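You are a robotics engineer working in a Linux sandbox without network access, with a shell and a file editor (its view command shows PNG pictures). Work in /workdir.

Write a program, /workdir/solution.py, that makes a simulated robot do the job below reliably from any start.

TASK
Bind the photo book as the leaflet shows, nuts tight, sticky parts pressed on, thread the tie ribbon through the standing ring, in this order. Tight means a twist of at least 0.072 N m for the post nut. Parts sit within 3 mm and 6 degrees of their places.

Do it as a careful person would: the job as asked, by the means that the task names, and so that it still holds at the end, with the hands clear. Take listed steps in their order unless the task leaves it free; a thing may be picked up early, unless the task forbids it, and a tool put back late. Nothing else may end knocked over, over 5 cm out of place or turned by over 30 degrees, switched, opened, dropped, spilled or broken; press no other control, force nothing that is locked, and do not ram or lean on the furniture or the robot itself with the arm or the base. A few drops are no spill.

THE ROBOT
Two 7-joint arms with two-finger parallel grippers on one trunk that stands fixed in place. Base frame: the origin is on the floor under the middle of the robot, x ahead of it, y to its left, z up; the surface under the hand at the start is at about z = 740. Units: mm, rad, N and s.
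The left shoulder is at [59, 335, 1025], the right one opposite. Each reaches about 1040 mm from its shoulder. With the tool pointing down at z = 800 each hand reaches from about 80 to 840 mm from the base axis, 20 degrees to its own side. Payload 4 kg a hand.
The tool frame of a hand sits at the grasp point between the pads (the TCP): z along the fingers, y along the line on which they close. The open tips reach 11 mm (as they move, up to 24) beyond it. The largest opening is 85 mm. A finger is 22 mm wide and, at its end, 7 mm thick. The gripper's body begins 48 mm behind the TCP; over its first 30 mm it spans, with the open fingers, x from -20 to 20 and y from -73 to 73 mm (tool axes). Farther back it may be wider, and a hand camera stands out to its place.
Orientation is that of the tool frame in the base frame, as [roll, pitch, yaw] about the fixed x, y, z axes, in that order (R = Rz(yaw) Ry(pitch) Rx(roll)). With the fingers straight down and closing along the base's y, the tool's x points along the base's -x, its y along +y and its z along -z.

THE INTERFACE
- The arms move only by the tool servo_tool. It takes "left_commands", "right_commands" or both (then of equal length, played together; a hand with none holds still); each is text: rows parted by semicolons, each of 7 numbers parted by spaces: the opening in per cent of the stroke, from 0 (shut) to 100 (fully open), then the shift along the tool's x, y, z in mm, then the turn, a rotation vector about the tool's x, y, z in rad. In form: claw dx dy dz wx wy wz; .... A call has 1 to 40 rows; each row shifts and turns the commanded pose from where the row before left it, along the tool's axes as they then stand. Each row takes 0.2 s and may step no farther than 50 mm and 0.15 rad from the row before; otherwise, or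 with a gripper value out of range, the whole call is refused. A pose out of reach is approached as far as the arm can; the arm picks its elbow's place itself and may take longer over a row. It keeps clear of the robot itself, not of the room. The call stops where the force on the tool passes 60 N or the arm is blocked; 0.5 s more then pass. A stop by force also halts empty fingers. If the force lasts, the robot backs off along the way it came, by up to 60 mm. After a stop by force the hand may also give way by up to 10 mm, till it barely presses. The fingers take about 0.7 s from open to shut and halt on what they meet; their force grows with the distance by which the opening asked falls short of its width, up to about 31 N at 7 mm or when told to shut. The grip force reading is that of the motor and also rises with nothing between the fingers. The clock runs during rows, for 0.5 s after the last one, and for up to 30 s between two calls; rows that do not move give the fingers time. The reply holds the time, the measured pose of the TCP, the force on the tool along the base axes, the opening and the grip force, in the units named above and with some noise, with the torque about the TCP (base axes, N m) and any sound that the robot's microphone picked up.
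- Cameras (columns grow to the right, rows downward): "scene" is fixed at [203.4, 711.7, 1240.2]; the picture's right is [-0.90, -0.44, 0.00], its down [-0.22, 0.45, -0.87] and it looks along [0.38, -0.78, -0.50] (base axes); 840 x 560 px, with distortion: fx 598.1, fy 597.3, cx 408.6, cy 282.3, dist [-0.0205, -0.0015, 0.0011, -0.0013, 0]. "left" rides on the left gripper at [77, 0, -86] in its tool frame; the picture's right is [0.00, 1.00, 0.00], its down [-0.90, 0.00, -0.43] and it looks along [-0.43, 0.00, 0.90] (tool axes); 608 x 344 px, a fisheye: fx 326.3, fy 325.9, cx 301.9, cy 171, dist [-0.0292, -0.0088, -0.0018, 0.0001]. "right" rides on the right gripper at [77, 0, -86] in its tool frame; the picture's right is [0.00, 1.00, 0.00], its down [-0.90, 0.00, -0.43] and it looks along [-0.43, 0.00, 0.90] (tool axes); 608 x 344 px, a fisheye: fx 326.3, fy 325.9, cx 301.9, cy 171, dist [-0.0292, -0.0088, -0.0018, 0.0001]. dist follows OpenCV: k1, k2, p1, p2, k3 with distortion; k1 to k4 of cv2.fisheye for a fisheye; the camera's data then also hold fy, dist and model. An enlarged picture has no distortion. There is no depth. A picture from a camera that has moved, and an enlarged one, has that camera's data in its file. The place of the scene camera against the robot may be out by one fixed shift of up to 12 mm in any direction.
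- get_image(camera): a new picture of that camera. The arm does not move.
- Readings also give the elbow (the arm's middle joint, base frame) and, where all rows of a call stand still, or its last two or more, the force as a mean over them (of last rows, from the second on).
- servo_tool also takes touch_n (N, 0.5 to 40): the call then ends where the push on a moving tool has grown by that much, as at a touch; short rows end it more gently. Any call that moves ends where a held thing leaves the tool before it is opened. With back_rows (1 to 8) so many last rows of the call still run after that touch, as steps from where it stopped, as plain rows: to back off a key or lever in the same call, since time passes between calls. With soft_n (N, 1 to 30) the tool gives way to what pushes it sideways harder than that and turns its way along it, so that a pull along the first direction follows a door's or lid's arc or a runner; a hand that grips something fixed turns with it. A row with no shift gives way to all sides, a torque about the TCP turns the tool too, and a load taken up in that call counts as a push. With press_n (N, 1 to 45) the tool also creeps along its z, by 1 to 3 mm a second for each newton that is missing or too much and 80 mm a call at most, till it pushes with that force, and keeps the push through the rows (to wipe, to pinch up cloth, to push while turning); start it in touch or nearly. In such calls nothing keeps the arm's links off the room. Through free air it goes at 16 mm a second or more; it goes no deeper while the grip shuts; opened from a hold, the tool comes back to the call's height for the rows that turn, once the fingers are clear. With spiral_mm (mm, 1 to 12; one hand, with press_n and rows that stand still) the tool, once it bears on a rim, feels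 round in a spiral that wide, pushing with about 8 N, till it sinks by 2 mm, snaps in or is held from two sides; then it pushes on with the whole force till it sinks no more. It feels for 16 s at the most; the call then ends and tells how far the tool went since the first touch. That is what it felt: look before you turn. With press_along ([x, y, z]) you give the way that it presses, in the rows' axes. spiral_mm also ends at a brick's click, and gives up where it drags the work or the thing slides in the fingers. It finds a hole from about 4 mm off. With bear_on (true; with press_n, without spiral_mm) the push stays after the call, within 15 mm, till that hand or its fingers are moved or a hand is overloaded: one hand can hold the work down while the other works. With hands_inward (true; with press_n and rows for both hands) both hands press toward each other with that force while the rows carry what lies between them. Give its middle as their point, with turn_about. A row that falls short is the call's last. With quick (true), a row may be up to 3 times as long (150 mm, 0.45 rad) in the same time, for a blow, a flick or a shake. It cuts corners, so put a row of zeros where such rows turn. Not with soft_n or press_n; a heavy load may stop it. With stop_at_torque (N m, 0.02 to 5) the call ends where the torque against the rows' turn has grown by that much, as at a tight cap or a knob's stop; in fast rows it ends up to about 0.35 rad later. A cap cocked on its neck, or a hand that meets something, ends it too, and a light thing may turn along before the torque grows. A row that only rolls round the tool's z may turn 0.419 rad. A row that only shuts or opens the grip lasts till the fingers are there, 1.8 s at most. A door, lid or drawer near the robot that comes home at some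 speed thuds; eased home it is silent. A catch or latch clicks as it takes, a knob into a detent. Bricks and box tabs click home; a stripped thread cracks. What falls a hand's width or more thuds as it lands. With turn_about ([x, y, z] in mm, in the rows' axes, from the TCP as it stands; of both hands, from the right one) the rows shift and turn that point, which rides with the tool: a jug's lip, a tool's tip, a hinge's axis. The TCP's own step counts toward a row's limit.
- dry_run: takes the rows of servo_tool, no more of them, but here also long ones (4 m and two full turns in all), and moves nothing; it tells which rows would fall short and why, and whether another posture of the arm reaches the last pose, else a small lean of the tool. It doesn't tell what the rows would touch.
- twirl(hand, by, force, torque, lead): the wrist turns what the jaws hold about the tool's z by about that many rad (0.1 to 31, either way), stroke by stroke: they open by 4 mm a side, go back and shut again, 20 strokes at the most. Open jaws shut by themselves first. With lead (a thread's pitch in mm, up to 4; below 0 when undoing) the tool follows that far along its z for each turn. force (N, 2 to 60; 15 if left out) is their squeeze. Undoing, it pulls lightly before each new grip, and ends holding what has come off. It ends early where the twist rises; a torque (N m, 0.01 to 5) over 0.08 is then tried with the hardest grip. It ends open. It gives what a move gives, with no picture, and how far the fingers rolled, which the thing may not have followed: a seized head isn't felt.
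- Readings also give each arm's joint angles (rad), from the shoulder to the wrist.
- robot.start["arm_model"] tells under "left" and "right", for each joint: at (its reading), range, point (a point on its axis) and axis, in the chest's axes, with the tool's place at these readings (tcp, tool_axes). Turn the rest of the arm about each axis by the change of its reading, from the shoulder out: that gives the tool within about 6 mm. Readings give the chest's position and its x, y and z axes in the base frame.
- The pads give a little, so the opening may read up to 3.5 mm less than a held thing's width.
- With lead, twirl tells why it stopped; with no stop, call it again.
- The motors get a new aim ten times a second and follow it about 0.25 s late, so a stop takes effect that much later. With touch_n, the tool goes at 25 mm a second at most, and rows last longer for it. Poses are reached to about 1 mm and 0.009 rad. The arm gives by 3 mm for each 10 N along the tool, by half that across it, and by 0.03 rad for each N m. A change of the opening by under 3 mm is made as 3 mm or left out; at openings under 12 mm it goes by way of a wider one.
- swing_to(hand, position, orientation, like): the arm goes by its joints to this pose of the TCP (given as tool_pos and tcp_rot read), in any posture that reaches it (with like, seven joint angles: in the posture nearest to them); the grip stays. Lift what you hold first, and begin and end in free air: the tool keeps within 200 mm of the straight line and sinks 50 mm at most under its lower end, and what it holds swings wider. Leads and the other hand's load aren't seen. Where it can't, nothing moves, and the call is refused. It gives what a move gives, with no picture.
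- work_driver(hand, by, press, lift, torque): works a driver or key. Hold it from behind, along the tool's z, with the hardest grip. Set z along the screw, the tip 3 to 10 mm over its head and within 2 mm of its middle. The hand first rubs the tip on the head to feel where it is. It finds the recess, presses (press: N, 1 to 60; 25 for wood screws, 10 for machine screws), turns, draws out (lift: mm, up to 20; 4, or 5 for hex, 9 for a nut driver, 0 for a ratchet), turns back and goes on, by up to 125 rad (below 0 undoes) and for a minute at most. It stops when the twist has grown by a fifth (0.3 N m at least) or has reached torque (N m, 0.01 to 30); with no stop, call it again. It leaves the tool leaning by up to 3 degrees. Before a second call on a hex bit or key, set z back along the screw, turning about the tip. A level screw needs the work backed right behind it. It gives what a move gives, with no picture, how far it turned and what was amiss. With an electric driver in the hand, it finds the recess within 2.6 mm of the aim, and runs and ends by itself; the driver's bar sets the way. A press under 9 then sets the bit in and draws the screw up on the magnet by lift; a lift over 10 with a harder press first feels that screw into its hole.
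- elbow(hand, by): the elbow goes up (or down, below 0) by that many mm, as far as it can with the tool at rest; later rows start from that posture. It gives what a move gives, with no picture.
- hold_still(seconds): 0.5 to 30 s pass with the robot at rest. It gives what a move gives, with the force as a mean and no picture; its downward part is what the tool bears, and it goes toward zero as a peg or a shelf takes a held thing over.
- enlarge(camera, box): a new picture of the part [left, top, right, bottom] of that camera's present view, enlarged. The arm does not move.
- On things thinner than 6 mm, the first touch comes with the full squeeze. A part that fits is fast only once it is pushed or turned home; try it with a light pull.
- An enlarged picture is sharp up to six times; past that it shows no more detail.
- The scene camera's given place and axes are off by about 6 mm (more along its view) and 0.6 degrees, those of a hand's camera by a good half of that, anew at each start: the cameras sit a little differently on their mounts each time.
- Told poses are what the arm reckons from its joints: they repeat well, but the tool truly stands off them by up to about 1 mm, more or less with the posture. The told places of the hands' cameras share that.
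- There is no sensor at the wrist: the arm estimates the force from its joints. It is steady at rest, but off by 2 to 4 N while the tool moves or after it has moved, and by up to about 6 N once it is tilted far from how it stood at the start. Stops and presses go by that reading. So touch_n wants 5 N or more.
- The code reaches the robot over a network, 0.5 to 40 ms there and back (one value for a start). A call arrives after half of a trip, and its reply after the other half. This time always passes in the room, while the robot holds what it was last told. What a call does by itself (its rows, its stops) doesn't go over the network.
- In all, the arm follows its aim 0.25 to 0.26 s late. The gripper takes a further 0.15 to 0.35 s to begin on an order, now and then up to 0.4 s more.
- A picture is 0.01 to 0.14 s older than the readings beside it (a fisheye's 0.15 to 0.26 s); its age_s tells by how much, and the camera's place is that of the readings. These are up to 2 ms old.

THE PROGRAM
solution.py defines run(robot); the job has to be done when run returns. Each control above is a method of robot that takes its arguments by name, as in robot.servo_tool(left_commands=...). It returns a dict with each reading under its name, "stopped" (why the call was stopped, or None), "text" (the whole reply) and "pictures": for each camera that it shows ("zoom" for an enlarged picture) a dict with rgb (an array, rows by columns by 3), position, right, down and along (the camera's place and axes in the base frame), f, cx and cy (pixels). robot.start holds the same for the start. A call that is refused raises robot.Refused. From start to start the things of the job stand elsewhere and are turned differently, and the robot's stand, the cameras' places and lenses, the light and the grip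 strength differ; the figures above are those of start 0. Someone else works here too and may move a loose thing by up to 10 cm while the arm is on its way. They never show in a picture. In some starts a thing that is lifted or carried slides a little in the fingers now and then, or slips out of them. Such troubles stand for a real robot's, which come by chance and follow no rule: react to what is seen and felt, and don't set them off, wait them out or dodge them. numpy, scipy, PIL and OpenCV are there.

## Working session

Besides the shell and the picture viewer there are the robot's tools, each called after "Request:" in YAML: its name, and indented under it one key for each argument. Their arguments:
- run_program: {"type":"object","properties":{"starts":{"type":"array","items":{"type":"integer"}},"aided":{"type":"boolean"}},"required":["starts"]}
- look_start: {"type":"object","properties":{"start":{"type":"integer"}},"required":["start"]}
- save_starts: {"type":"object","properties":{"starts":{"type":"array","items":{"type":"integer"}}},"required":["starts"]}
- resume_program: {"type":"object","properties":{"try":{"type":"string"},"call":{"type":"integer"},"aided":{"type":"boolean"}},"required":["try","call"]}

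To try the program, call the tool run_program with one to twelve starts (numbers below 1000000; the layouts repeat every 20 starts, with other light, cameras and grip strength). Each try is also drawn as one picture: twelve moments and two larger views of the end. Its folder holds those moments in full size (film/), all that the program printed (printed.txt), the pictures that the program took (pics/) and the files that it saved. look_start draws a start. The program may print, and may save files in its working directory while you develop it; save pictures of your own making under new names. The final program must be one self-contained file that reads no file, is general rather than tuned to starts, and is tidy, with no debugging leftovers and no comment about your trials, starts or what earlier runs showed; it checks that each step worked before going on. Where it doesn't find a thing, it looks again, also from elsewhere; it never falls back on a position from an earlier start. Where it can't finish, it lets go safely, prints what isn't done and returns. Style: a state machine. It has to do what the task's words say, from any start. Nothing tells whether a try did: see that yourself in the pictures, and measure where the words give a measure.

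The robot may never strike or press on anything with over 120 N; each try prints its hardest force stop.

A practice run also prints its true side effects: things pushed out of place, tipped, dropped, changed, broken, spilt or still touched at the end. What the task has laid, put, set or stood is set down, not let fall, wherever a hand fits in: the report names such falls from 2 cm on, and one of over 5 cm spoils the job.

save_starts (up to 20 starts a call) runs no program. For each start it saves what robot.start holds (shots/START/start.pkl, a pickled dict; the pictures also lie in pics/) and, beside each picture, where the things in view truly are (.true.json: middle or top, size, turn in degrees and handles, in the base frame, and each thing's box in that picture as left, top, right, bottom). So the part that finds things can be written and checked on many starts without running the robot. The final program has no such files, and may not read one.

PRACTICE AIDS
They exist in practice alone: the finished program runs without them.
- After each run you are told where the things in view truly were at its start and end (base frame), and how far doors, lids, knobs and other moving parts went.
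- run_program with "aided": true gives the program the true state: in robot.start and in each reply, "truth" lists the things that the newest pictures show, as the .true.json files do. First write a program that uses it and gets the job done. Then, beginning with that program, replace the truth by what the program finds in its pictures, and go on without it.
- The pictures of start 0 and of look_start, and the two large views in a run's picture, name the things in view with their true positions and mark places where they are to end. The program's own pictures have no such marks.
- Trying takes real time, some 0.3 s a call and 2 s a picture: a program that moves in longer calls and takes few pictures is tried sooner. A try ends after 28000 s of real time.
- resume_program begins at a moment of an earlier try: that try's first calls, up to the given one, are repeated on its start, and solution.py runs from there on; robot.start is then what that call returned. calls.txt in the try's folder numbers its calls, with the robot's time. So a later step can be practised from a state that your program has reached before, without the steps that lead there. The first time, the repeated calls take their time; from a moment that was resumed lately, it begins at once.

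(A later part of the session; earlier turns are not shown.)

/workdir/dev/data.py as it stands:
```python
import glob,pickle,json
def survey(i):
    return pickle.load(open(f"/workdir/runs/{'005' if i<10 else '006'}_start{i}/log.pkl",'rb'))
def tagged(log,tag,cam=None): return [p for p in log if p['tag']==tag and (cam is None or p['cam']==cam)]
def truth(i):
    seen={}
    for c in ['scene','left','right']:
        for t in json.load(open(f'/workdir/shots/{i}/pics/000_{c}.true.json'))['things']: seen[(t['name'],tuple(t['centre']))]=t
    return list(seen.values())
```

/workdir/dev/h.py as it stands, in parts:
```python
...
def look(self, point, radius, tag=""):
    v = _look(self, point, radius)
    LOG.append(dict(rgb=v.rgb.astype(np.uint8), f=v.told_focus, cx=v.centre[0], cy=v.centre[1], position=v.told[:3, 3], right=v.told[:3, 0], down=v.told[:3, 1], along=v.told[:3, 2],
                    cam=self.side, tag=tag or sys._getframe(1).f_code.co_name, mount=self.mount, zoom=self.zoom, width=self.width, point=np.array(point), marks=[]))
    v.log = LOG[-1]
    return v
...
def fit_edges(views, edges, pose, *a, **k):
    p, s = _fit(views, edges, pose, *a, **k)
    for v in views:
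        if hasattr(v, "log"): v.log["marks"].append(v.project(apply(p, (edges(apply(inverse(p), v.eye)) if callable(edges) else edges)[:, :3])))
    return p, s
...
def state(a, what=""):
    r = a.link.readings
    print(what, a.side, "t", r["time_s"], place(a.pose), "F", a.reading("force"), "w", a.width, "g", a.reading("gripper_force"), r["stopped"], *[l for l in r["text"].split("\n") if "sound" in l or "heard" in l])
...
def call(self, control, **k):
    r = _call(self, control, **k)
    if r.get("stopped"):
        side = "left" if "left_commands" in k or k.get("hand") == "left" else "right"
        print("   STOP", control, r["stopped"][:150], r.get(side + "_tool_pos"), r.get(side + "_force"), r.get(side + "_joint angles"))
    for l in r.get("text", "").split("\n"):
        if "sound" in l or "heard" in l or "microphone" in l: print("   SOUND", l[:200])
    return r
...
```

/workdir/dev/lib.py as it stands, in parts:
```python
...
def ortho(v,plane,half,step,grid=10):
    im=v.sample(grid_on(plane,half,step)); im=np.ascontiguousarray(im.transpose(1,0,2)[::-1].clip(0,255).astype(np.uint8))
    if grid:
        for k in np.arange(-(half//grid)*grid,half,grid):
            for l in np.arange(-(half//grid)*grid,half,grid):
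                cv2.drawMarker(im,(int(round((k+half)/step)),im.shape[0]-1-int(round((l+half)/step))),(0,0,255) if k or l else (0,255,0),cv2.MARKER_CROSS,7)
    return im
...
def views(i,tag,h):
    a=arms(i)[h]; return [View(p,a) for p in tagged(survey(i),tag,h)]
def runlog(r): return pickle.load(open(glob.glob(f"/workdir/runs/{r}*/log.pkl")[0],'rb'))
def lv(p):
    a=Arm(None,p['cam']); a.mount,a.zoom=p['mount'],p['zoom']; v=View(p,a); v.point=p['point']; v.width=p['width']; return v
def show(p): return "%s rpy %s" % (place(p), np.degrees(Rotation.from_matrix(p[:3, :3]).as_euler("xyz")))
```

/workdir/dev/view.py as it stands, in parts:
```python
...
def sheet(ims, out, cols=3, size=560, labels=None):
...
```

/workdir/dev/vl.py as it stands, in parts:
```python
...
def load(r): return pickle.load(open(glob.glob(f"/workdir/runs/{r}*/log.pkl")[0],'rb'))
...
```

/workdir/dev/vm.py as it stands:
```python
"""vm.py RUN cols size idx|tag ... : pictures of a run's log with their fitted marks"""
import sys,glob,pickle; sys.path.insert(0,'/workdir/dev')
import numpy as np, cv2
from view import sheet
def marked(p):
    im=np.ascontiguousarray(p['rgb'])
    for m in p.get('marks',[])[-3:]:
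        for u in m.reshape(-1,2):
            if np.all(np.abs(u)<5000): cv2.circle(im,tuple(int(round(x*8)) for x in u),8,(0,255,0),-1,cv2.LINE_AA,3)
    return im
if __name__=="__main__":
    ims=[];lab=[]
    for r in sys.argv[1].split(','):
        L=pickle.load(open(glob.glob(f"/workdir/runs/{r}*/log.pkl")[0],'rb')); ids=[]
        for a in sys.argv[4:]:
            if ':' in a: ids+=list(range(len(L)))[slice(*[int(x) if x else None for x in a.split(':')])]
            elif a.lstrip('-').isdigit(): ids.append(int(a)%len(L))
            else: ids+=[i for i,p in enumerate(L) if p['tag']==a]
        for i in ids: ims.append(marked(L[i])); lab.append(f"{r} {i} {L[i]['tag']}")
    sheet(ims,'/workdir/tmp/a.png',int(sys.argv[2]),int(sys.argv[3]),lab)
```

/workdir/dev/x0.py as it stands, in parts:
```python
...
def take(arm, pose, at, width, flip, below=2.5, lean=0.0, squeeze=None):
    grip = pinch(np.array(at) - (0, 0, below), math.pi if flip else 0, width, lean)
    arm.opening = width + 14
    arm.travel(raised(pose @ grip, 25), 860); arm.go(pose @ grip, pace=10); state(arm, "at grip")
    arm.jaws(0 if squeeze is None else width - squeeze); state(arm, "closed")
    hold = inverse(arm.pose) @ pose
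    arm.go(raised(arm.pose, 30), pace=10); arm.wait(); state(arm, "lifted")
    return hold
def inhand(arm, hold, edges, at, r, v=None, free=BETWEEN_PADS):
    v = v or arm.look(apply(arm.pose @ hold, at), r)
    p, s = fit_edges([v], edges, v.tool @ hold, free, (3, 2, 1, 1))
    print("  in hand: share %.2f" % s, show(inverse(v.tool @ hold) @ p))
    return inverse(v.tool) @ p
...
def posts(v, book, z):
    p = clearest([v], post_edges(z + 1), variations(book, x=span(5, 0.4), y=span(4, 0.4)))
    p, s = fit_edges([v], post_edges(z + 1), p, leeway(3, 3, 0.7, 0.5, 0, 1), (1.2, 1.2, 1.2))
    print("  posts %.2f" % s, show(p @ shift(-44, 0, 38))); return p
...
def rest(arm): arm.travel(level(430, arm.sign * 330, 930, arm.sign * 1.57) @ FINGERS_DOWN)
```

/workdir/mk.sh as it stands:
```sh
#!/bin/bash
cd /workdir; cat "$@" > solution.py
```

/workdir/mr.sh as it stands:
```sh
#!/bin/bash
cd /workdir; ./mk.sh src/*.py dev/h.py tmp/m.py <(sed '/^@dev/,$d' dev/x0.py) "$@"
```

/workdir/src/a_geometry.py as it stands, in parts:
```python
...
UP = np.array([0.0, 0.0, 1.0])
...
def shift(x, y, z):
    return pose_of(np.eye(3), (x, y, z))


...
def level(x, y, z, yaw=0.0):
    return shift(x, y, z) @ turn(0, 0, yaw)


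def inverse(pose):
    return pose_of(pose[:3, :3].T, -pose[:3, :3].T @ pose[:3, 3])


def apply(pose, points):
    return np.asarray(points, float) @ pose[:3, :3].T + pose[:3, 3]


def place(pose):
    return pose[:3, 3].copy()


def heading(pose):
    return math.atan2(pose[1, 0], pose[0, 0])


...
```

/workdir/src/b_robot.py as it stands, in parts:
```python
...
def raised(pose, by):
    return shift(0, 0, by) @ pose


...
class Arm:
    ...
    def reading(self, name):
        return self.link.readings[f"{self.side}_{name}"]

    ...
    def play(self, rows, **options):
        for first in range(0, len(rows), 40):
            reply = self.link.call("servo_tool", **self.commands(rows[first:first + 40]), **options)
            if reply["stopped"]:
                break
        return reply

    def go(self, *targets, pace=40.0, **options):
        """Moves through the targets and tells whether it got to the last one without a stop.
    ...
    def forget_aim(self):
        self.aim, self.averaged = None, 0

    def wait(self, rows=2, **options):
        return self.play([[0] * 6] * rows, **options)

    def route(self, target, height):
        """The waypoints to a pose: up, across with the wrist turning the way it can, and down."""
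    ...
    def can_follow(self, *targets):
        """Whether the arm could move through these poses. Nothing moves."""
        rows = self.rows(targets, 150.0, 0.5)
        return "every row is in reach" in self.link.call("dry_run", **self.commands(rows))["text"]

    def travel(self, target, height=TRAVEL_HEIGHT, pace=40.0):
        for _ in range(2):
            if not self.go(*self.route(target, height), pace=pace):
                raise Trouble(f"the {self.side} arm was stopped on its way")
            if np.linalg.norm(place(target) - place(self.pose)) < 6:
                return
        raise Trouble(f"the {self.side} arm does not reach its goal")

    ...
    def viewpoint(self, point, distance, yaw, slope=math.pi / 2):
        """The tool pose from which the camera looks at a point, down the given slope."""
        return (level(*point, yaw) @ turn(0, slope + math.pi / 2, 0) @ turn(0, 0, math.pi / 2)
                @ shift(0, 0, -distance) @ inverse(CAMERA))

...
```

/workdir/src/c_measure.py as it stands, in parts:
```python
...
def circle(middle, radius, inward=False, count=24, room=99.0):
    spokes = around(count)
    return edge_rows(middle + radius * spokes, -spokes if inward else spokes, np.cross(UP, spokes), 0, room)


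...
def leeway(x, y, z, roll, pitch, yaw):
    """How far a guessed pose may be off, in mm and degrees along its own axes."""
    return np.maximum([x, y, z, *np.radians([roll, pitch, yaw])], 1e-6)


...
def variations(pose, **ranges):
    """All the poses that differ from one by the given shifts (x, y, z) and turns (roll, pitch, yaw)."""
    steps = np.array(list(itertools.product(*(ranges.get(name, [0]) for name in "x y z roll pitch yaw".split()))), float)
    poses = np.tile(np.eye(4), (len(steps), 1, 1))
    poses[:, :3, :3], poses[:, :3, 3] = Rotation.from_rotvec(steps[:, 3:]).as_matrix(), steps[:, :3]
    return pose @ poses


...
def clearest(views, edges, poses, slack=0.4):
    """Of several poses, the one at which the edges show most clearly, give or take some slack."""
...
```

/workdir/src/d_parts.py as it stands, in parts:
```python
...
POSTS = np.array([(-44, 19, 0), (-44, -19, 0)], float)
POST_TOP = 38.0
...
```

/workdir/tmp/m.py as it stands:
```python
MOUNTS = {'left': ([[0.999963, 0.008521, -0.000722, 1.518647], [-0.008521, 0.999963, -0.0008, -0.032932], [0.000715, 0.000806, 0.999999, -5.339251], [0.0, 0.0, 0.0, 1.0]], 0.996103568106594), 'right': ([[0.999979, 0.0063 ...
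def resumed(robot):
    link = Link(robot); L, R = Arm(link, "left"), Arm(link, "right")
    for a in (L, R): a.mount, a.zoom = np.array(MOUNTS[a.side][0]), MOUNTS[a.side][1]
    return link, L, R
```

View /workdir/tmp/a.png

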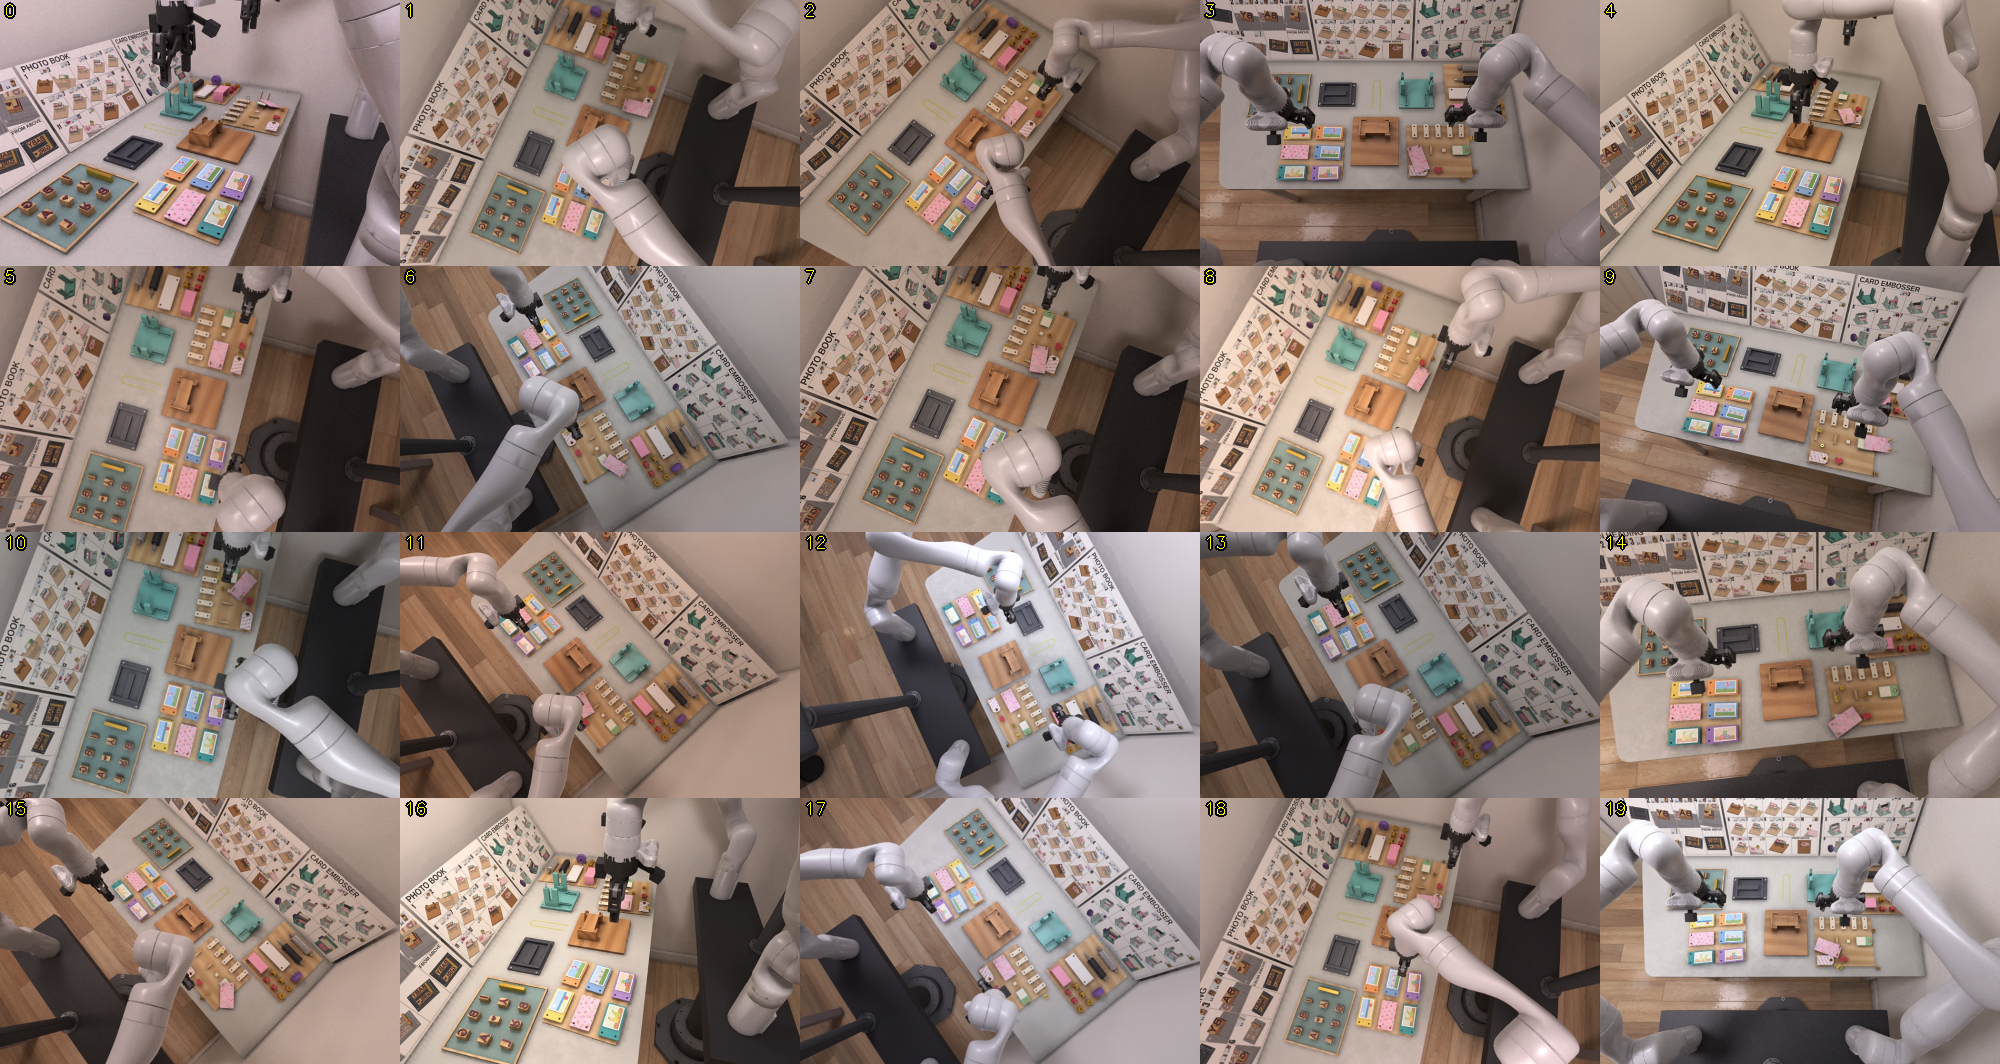

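```bash
cd /workdir; cat > tmp/t.py <<'E'
exec(open('/workdir/dev/lib.py').read())
ims=[];lab=[]
for i in (0,3,5,8,11,12,14,19):
    v=views(i,'widez','right')[0]; T={t['name']:t for t in truth(i)}
    ims.append(ortho(v,level(600,-400,740),350,1.4,100)); lab.append(f"{i} {T.get('heart sticker',{}).get('centre')}")
sheet(ims,'/workdir/tmp/a.png',4,500,lab)
for i in range(20):
    s=pickle.load(open(f'shots/{i}/start.pkl','rb')); T={t['name']:t for t in truth(i)}
    print(i,T.get('heart sticker',{}).get('centre'),T.get('heart sticker',{}).get('yaw'),s['right_elbow'],s['right_tool_pos'],s['right_joint angles'],s['left_elbow'])
E
python tmp/t.py
```

```text
0 [350.0, -297.0, 756.0] -89.0 [229.1, -451.9, 1390.9] [478.2, -259.5, 1082.8] [-0.578, 0.531, -1.262, 1.398, 0.504, 1.566, 2.501] [258.2, 374.2, 1393.2]
1 [352.0, -306.0, 756.0] -89.0 [245.9, -205.1, 1380.8] [522.5, -333.7, 991.8] [0.628, 0.548, 1.03, 1.543, -0.48, 1.321, -2.684] [193.8, 302.9, 1423.0]
2 [516.0, -276.0, 756.0] -91.0 [251.0, -448.9, 1379.9] [508.0, -287.1, 989.6] [-0.522, 0.578, -1.004, 1.541, 0.499, 1.299, 2.597] [216.8, 294.9, 1414.1]
3 [420.0, -192.0, 756.0] -90.0 [248.0, -437.0, 1386.1] [489.5, -235.7, 1058.7] [-0.475, 0.552, -1.173, 1.414, 0.506, 1.503, 2.466] [197.9, 417.0, 1413.1]
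4 [407.0, -315.0, 756.0] -88.0 [219.0, -462.8, 1391.1] [469.6, -272.5, 1084.7] [-0.649, 0.527, -1.318, 1.428, 0.513, 1.567, 2.515] [245.1, 326.9, 1403.0]
5 [470.0, -342.0, 756.0] -90.0 [231.0, -211.3, 1390.0] [506.3, -357.7, 1037.3] [0.653, 0.504, 1.152, 1.494, -0.461, 1.44, -2.63] [192.2, 324.0, 1424.1]
6 [367.0, -286.0, 756.0] -90.0 [167.9, -360.0, 1430.0] [423.5, -179.3, 1086.5] [-0.208, 0.281, -0.803, 1.489, 0.202, 1.456, 2.545] [230.8, 379.9, 1405.9]
7 [416.0, -345.0, 756.0] -91.0 [228.8, -241.0, 1400.1] [504.8, -372.2, 1016.5] [0.531, 0.457, 0.955, 1.539, -0.379, 1.34, -2.677] [209.0, 344.1, 1418.1]
8 [520.0, -192.0, 756.0] -90.0 [190.0, -316.9, 1425.0] [441.1, -129.3, 1090.4] [0.145, 0.323, -0.485, 1.365, 0.148, 1.489, 2.52] [295.1, 457.0, 1350.1]
9 [399.0, -283.0, 756.0] -89.0 [218.0, -457.9, 1393.0] [472.0, -271.4, 1089.5] [-0.634, 0.52, -1.295, 1.407, 0.499, 1.578, 2.522] [233.9, 368.0, 1405.9]
10 [412.0, -199.0, 756.0] -86.0 [265.0, -355.0, 1391.9] [515.9, -170.4, 1041.4] [-0.086, 0.522, -0.721, 1.307, 0.339, 1.435, 2.527] [165.8, 342.1, 1432.0]
11 [470.0, -342.0, 756.0] -90.0 [247.0, -501.1, 1360.9] [467.6, -277.5, 1031.4] [-0.698, 0.66, -1.445, 1.571, 0.654, 1.492, 2.368] [291.0, 313.9, 1375.9]
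12 [312.0, -285.0, 756.0] -87.0 [248.9, -510.0, 1355.1] [520.2, -351.1, 1021.3] [-0.723, 0.682, -1.253, 1.435, 0.648, 1.48, 2.627] [287.0, 340.0, 1379.0]
13 [370.0, -192.0, 756.0] -90.0 [204.1, -334.0, 1420.1] [440.4, -134.5, 1050.3] [0.014, 0.36, -0.653, 1.484, 0.218, 1.37, 2.457] [206.1, 389.8, 1415.0]
14 [316.0, -359.0, 756.0] -90.0 [233.1, -472.0, 1381.2] [472.5, -267.7, 1065.2] [-0.641, 0.574, -1.351, 1.468, 0.564, 1.538, 2.452] [207.9, 295.1, 1417.0]
15 [470.0, -242.0, 756.0] -90.0 [177.1, -364.0, 1428.0] [425.5, -174.1, 1078.9] [-0.22, 0.304, -0.843, 1.499, 0.227, 1.44, 2.512] [140.9, 343.9, 1437.9]
16 [400.0, -215.0, 756.0] -87.0 [290.0, -312.9, 1377.0] [529.8, -118.3, 1015.3] [0.099, 0.588, -0.588, 1.246, 0.318, 1.4, 2.478] [194.1, 450.0, 1404.9]
17 [503.0, -227.0, 756.0] -93.0 [258.9, -424.1, 1383.0] [497.2, -221.6, 1036.4] [-0.403, 0.564, -1.093, 1.435, 0.501, 1.44, 2.452] [247.0, 375.1, 1399.1]
18 [470.0, -342.0, 756.0] -90.0 [227.0, -485.9, 1377.9] [465.9, -281.0, 1071.8] [-0.705, 0.588, -1.424, 1.477, 0.583, 1.567, 2.449] [300.2, 275.9, 1366.1]
19 [370.0, -292.0, 756.0] -90.0 [245.1, -406.0, 1394.9] [496.0, -222.4, 1036.4] [-0.349, 0.506, -0.951, 1.44, 0.412, 1.405, 2.531] [265.2, 403.0, 1385.1]
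```

View /workdir/tmp/a.png

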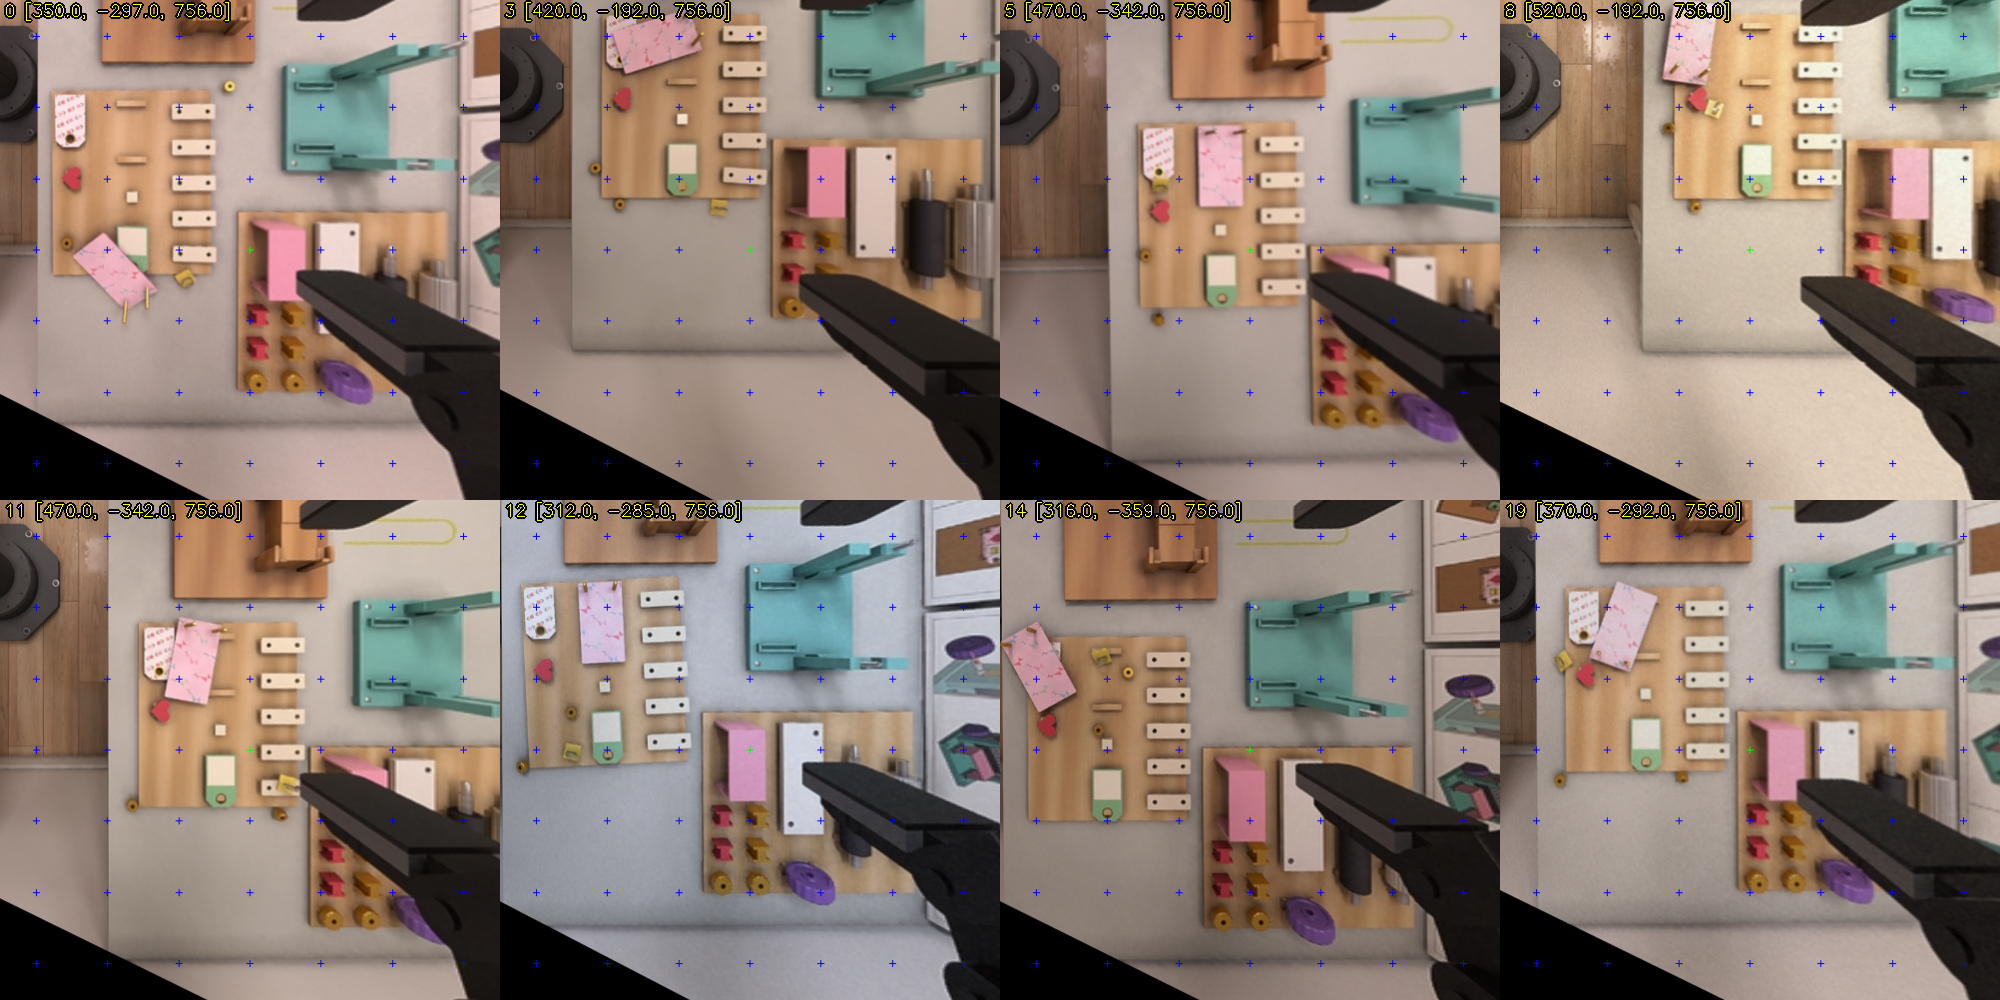

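```bash
cd /workdir
cat > dev/x2.py <<'E'
@dev
def run(robot):
    link, L, R = resumed(robot)
    for P in ((472,-492,748),(471,-311,760)):
        P = np.array(P, float)
        for yaw, sl in ((0, 55), (-90, 50), (-180, 40), (-270, 88)):
            g = R.viewpoint(P, 190, math.radians(yaw), math.radians(sl))
            ok = R.can_follow(*R.route(g, 880)); print(P, yaw, sl, ok)
            if ok: R.travel(g, 880); R.wait(); R.look(P, 20); print(R.reading("joint angles"), R.reading("elbow"))
    rest(R)
    for k in range(3):
        R.play([[0,0,0,0,0,0.4]]*3); print(R.reading("joint angles"), R.reading("elbow"))
E
./mr.sh dev/x2.py
```

```text
(no output)
```

Request:
resume_program:
  try: "017_start5"
  call: 417

```text
start 5: the program ran to its end; ended at 596 s after 36 calls; force stops 0; side effects: none; picture: runs/021_start5/film.png
truly, at the start (base frame, mm): green cover tag middle [552.0, -437.0, 755.0], turned -90.0 degrees; back cover middle [552.0, -282.0, 773.0], turned -90.0 degrees; blue photo page middle [540.0, 82.0, 756.0], turned -92.0 degrees; spacer strip middle [635.0, -254.0, 755.0], turned -90.0 degrees; yellow photo page middle [622.0, 213.0, 756.0], turned -89.0 degrees; spacer strip middle [635.0, -302.0, 755.0], turned -90.0 degrees; purple photo page middle [457.0, 82.0, 756.0], turned -88.0 degrees; spacer strip middle [635.0, -350.0, 755.0], turned -90.0 degrees; orange photo page middle [623.0, 83.0, 756.0], turned -91.0 degrees; spacer strip middle [635.0, -398.0, 755.0], turned -90.0 degrees; teal photo page middle [456.0, 212.0, 756.0], turned -89.0 degrees; spacer strip middle [635.0, -446.0, 755.0], turned -90.0 degrees; front cover middle [539.0, 212.0, 755.0], turned -90.0 degrees; white cover tag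 middle [469.0, -265.0, 755.0], turned -90.0 degrees; heart sticker middle [470.0, -342.0, 756.0], turned -90.0 degrees; standing ring middle [471.0, -311.0, 760.0], turned 2.0 degrees
truly, at the end (base frame, mm): green cover tag middle [636.0, -140.0, 789.0], turned -90.0 degrees; back cover middle [635.0, -95.0, 810.0], turned -90.0 degrees; blue photo page middle [538.0, 82.0, 756.0], turned -89.0 degrees; yellow photo page middle [635.0, -94.0, 798.0], turned -90.0 degrees; spacer strip middle [635.0, -50.0, 800.0], turned -89.0 degrees; purple photo page middle [635.0, -94.0, 803.0], turned -89.0 degrees; spacer strip middle [636.0, -50.0, 805.0], turned -89.0 degrees; orange photo page middle [634.0, -95.0, 808.0], turned -90.0 degrees; spacer strip middle [635.0, -50.0, 810.0], turned -89.0 degrees; teal photo page middle [635.0, -94.0, 813.0], turned -91.0 degrees; spacer strip middle [635.0, -50.0, 815.0], turned -90.0 degrees; front cover middle [635.0, -94.0, 817.0], turned -90.0 degrees; white cover tag middle [469.0, -265.0, 755.0], turned -90.0 degrees; heart sticker middle [470.0, -342.0, 756.0], turned -90.0 degrees; standing ring middle [471.0, -311.0, 760.0], turned 1.0 degrees; post nut middle [450.0, -402.0, 751.0], turned -64.0 degrees
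```

```bash
cd /workdir; cat runs/021_start5/out.txt; python dev/vm.py 021 4 450 0:
```

```text
[ 472. -492.  748.] 0 55 True
[-1.051, 0.691, -0.89, 2.016, 0.829, 0.649, 2.796] [184.9, -563.1, 1352.0]
[ 472. -492.  748.] -90 50 True
[-0.407, 0.607, -0.38, 1.922, 0.721, 0.756, 1.105] [276.0, -429.0, 1372.0]
[ 472. -492.  748.] -180 40 True
[-0.321, 0.932, -0.093, 1.213, 0.178, 1.415, 0.187] [378.9, -441.0, 1276.1]
[ 472. -492.  748.] -270 88 True
[0.344, 0.637, 0.525, 1.974, 0.208, 0.564, -1.658] [299.9, -251.3, 1360.9]
[ 471. -311.  760.] 0 55 True
[-0.592, 0.595, -0.899, 2.126, 0.895, 0.637, 2.227] [247.9, -465.0, 1375.9]
[ 471. -311.  760.] -90 50 True
[-0.014, 0.614, -0.438, 1.862, 0.634, 0.911, 0.763] [299.8, -339.1, 1370.1]
[ 471. -311.  760.] -180 40 True
[-0.044, 0.873, -0.141, 1.309, 0.082, 1.388, -0.101] [381.0, -350.0, 1296.1]
[ 471. -311.  760.] -270 88 True
[0.682, 0.646, 0.429, 1.841, 0.183, 0.834, -2.021] [261.9, -174.0, 1359.1]
[0.351, 0.297, 0.457, 1.946, -0.169, 0.934, 0.557] [180.0, -292.1, 1425.8]
[0.927, 0.581, 1.379, 1.965, -0.639, 1.134, -0.117] [210.0, -148.0, 1373.1]
[0.923, 1.031, 1.855, 1.965, -0.974, 1.593, -0.908] [290.9, -47.9, 1236.2]
```

View /workdir/tmp/a.png

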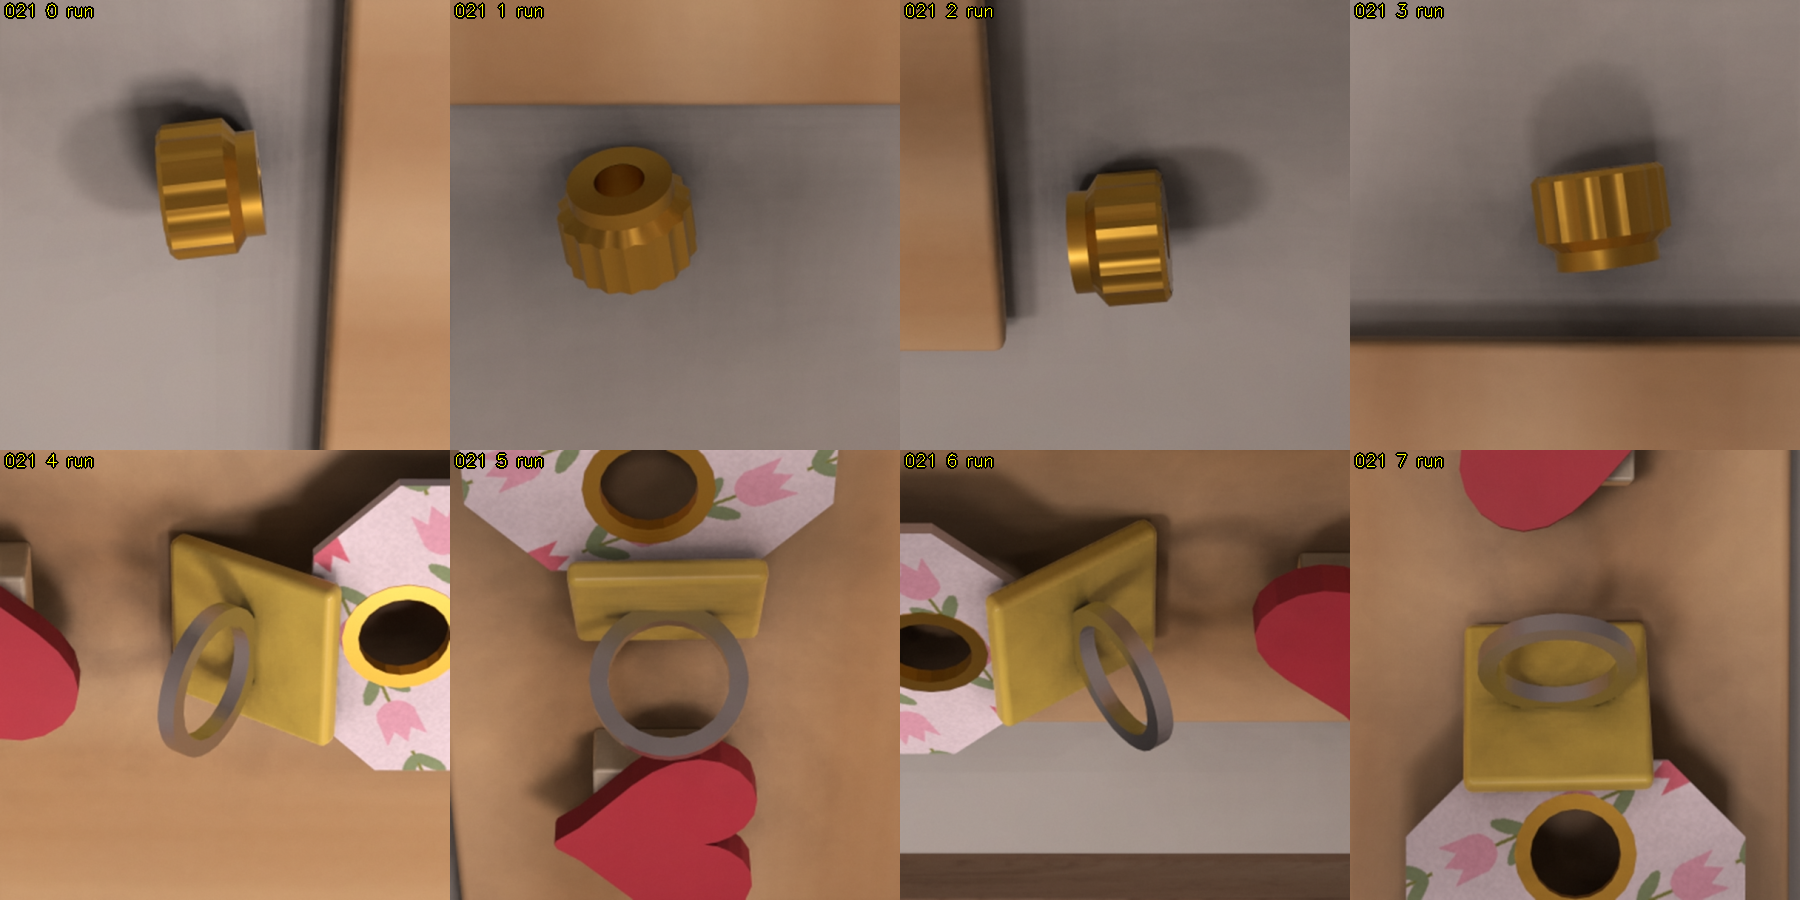

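```bash
cd /workdir; python - <<'E'
s=open('src/d_parts.py').read()
s+='''NUT_HEIGHT = 11.0
NUT_TOP_EDGES = np.r_[circle((0, 0, NUT_HEIGHT), 2.9, inward=True), circle((0, 0, NUT_HEIGHT), 7, room=1.2)]
'''
open('src/d_parts.py','w').write(s)
E
cat > tmp/t.py <<'E'
exec(open('/workdir/dev/lib.py').read())
vs=[lv(p) for p in runlog('019')[:4]]
for r in (2.7,2.8,2.9,3.0):
    E=np.r_[circle((0, 0, 11), r, inward=True), circle((0, 0, 11), 7, room=1.2)]
    p,s=fit_edges(vs,E,level(450,-402,746),leeway(3,3,3,0,0,0),(2,1.2,1.2,1.2)); print(r,show(p),s)
v=lv(runlog('021')[3]); v2=lv(runlog('021')[0])
sheet([ortho(vs[0],level(*place(p)[:2],place(p)[2]+11),12,0.04,2),ortho(v,level(472,-492,748),15,0.05,2),],'/workdir/tmp/a.png',2,700)
E
python tmp/t.py
```

```text
2.7 [ 450.17 -401.66  746.21] rpy [0. 0. 0.] 0.75
2.8 [ 450.15 -401.64  746.2 ] rpy [0. 0. 0.] 0.78125
2.9 [ 450.16 -401.65  746.2 ] rpy [0. 0. 0.] 0.78125
3.0 [ 450.22 -401.65  746.21] rpy [0. 0. 0.] 0.7083333333333334
```

View /workdir/tmp/a.png

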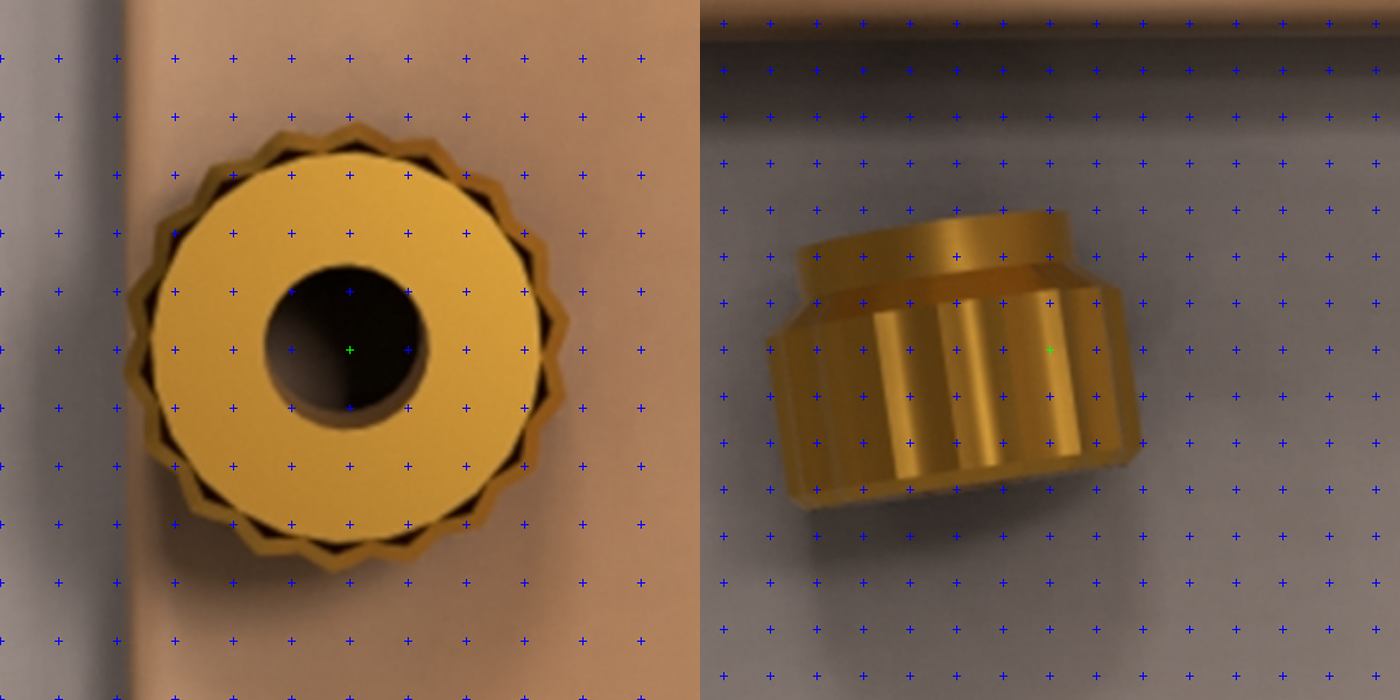

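```bash
cd /workdir; sed -i 's/NUT_HEIGHT), 2.9, inward=True), circle((0, 0, NUT_HEIGHT), 7, room/NUT_HEIGHT), 2.8, inward=True), circle((0, 0, NUT_HEIGHT), 6.7, room/' src/d_parts.py
cat > dev/x2.py <<'E'
def nutz(R, book, k):
    post = apply(book, POSTS[k]); vs = []
    for yaw in (-90, -30):
        R.travel(R.viewpoint(post + 40 * UP, 170, math.radians(yaw), math.radians(55)), 900); R.wait(); vs.append(R.look(post + 38 * UP, 20))
    p = clearest(vs, NUT_TOP_EDGES, variations(level(*post), z=np.arange(27, 40, 0.4)))
    p, s = fit_edges(vs, NUT_TOP_EDGES, p, leeway(2, 2, 3, 3, 3, 0), (1.2, 1.2, 1.2)); print("nut on post", show(inverse(level(*post)) @ p), s)
@dev
def run(robot):
    link, L, R = resumed(robot); R.opening = 85
    book = level(635.16, -94.27, 790.5, math.radians(-89.2))
    nut = level(450.16, -401.65, 746.2, -math.pi / 2)
    hold = take(R, nut, (0, 0, 2), 15, False, below=0, squeeze=7)
    hold = inhand(R, hold, NUT_TOP_EDGES, (0, 0, 10), 20)
    goal = book @ shift(-44, -19, 0) @ inverse(hold)
    R.travel(raised(goal, POST_TOP + 6) @ shift(20, 0, 0), 890); R.wait()
    v = R.look(apply(book, (-44, 0, 38)), 40); hold = inhand(R, hold, NUT_TOP_EDGES, (0, 0, 10), 20, v)
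    book = posts(v, book, 29); flat = level(*place(book), heading(book))
    goal = flat @ shift(-44, -19, 0) @ inverse(hold)
    for h in (6, 4.5, 3, 1.5): R.go(raised(goal, POST_TOP + h), pace=10)
    R.go(raised(goal, POST_TOP - 6), pace=1, touch_n=5); R.wait(); state(R, "on post"); print(show(inverse(flat) @ R.pose @ hold))
    hold = inhand(R, hold, NUT_TOP_EDGES, (0, 0, 10), 20)
    for k in range(6):
        r = link.call("twirl", hand="right", by=12.6, lead=0.8, torque=0.08); R.forget_aim(); print(r["text"])
        print(show(inverse(flat) @ R.pose @ hold))
        v = R.look(apply(R.pose @ hold, (0, 0, 10)), 25)
        g = flat @ shift(-44, -19, 0)
        p = clearest([v], NUT_TOP_EDGES, variations(g, z=np.arange(27, 40, 0.4)))
        p, s = fit_edges([v], NUT_TOP_EDGES, p, leeway(0.01, 0.01, 3, 0, 0, 0), (1.2, 1.2, 1.2)); print("nut on post", show(inverse(g) @ p), s)
        if "no stop" not in r["text"] and k > 2: break
    R.opening = R.width; R.go(raised(R.pose, 40), pace=10); R.opening = 85
    nutz(R, flat, 1); rest(R)
E
./mr.sh dev/x2.py
```

```text
(no output)
```

Request:
resume_program:
  try: "017_start5"
  call: 417

```text
start 5: the program ran to its end; ended at 796 s after 33 calls; force stops 1, the hardest at 60 N; side effects: none; picture: runs/022_start5/film.png
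truly, at the start (base frame, mm): green cover tag middle [552.0, -437.0, 755.0], turned -90.0 degrees; back cover middle [552.0, -282.0, 773.0], turned -90.0 degrees; blue photo page middle [540.0, 82.0, 756.0], turned -92.0 degrees; spacer strip middle [635.0, -254.0, 755.0], turned -90.0 degrees; yellow photo page middle [622.0, 213.0, 756.0], turned -89.0 degrees; spacer strip middle [635.0, -302.0, 755.0], turned -90.0 degrees; purple photo page middle [457.0, 82.0, 756.0], turned -88.0 degrees; spacer strip middle [635.0, -350.0, 755.0], turned -90.0 degrees; orange photo page middle [623.0, 83.0, 756.0], turned -91.0 degrees; spacer strip middle [635.0, -398.0, 755.0], turned -90.0 degrees; teal photo page middle [456.0, 212.0, 756.0], turned -89.0 degrees; spacer strip middle [635.0, -446.0, 755.0], turned -90.0 degrees; front cover middle [539.0, 212.0, 755.0], turned -90.0 degrees; white cover tag middle [469.0, -265.0, 755.0], turned -90.0 degrees; heart sticker middle [470.0, -342.0, 756.0], turned -90.0 degrees; standing ring middle [471.0, -311.0, 760.0], turned 2.0 degrees
truly, at the end (base frame, mm): green cover tag middle [636.0, -140.0, 789.0], turned -90.0 degrees; back cover middle [636.0, -94.0, 810.0], turned -90.0 degrees; blue photo page middle [538.0, 82.0, 756.0], turned -89.0 degrees; spacer strip middle [636.0, -50.0, 795.0], turned -90.0 degrees; yellow photo page middle [635.0, -94.0, 798.0], turned -90.0 degrees; spacer strip middle [635.0, -50.0, 800.0], turned -89.0 degrees; purple photo page middle [636.0, -94.0, 803.0], turned -89.0 degrees; spacer strip middle [637.0, -50.0, 805.0], turned -89.0 degrees; orange photo page middle [636.0, -94.0, 808.0], turned -89.0 degrees; spacer strip middle [636.0, -50.0, 810.0], turned -88.0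 degrees; teal photo page middle [637.0, -94.0, 813.0], turned -89.0 degrees; spacer strip middle [637.0, -50.0, 815.0], turned -89.0 degrees; front cover middle [637.0, -94.0, 817.0], turned -90.0 degrees; white cover tag middle [469.0, -265.0, 755.0], turned -90.0 degrees; heart sticker middle [470.0, -342.0, 756.0], turned -90.0 degrees; standing ring middle [471.0, -311.0, 760.0], turned 1.0 degrees
```

```bash
cd /workdir; grep -v "^left_\|^chest" runs/022_start5/out.txt; python dev/vm.py 022 5 380 0:
```

```text
at grip right t 546.1 [ 451.  -401.3  772.7] F [-0.2, -0.9, -0.2] w 29.7 g 0.0 None
closed right t 549.0 [ 450.9 -401.3  772.5] F [-0.2, -0.9, -0.2] w 14.9 g 42.9 None
lifted right t 551.2 [ 450.8 -400.9  802.7] F [0.8, 0.1, 0.4] w 14.9 g 42.8 None
  in hand: share 0.90 [-0.35  0.6  -0.04] rpy [-0.11  0.16 -0.  ]
  in hand: share 1.00 [ 0.04  0.02 -0.1 ] rpy [-0.    0.08 -0.  ]
  posts 0.50 [635.62 -49.99 828.5 ] rpy [ -0.19   0.   -88.5 ]
   STOP servo_tool stopped in row 8 (right hand): the force on the tool changed by as much as was asked; the commanded pose now lies on the row's line, as far along as t [616.2, -50.0, 852.0] [0.3, 2.4, 0.8] [0.291, 0.958, -0.417, 1.031, 0.365, 1.222, 0.922]
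on post right t 562.9 [616.2 -50.  852. ] F [0.1, 2.0, 0.4] w 14.9 g 43.0 None
[-44.28 -19.53  35.06] rpy [-0.35 -0.15 -0.07]
  in hand: share 0.96 [ 0.02  0.02 -0.03] rpy [-0.   -0.19  0.  ]
time_s: 611.8
right_tool_pos: [615.8, -49.7, 851.8]
right_tcp_rot: [-3.135, -0.005, -1.587]
right_force: [-0.3, 0.6, 0.4]
right_mean force: [-0.21, 0.68, 0.73]
right_torque: [-0.15, 0.11, 0.03]
right_gripper_width: 22.4
right_gripper_force: 0.0
right_joint angles: [0.623, 0.92, 0.351, 1.072, -0.291, 1.19, -1.881]
right_elbow: [336.0, -139.2, 1278.1]
fingers rolled: 12.601
strokes: 5
[-44.73 -19.39  34.83] rpy [ -0.52   0.35 177.67]
nut on post [-0.   -0.   34.55] rpy [ 0. -0. -0.] 0.9583333333333334
time_s: 669.7
right_tool_pos: [615.8, -49.6, 851.9]
right_tcp_rot: [-3.117, -0.007, -1.616]
right_force: [1.0, 0.5, -0.8]
right_mean force: [0.99, 0.48, -0.77]
right_torque: [-0.38, 0.23, -0.21]
right_gripper_width: 22.4
right_gripper_force: 0.0
right_joint angles: [0.642, 0.911, 0.377, 1.096, -0.302, 1.168, -1.904]
right_elbow: [331.0, -134.1, 1281.0]
fingers rolled: 12.601
strokes: 5
[-44.73 -18.92  34.94] rpy [ -1.55   0.47 176.01]
nut on post [-0.   -0.   33.11] rpy [ 0. -0. -0.] 1.0
time_s: 727.6
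right_tool_pos: [615.8, -49.3, 852.2]
right_tcp_rot: [-3.108, -0.011, -1.648]
right_force: [-1.3, 1.4, 0.8]
right_mean force: [-1.27, 1.34, 0.91]
right_torque: [-0.34, -0.12, -0.04]
right_gripper_width: 22.4
right_gripper_force: 0.1
right_joint angles: [0.658, 0.909, 0.398, 1.105, -0.314, 1.159, -1.932]
right_elbow: [328.0, -130.8, 1281.1]
fingers rolled: 12.601
strokes: 5
[-44.88 -18.69  35.24] rpy [ -2.07   0.7  174.18]
nut on post [-0.   -0.   31.41] rpy [ 0. -0. -0.] 0.9166666666666666
   STOP twirl the force on the tool passed its limit at 60 N (the readings are from after the stop); the commanded pose is now the measured one [614.6, -49.7, 854.5] [1.5, 0.2, 3.0] [0.531, 0.873, 0.106, 1.129, -0.059, 1.1, -0.822]
time_s: 782.9
right_tool_pos: [614.6, -49.7, 854.5]
right_tcp_rot: [-3.129, -0.049, -0.384]
right_force: [1.5, 0.2, 3.0]
right_torque: [-0.21, 0.16, 0.1]
right_gripper_width: 0.0
right_gripper_force: 30.7
right_joint angles: [0.531, 0.873, 0.106, 1.129, -0.059, 1.1, -0.822]
right_elbow: [340.9, -171.1, 1294.9]
stops so far: 1, the hardest at 60 N
stopped: the force on the tool passed its limit at 60 N (the readings are from after the stop); the commanded pose is now the measured one
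fingers rolled: 11.1
strokes: 5
[-44.77 -19.57  37.56] rpy [  -0.86    2.87 -113.4 ]
nut on post [-0.   -0.   27.03] rpy [ 0. -0. -0.] 0.25
nut on post [ 0.78  0.28 29.58] rpy [0.05 1.15 0.  ] 0.9375
```

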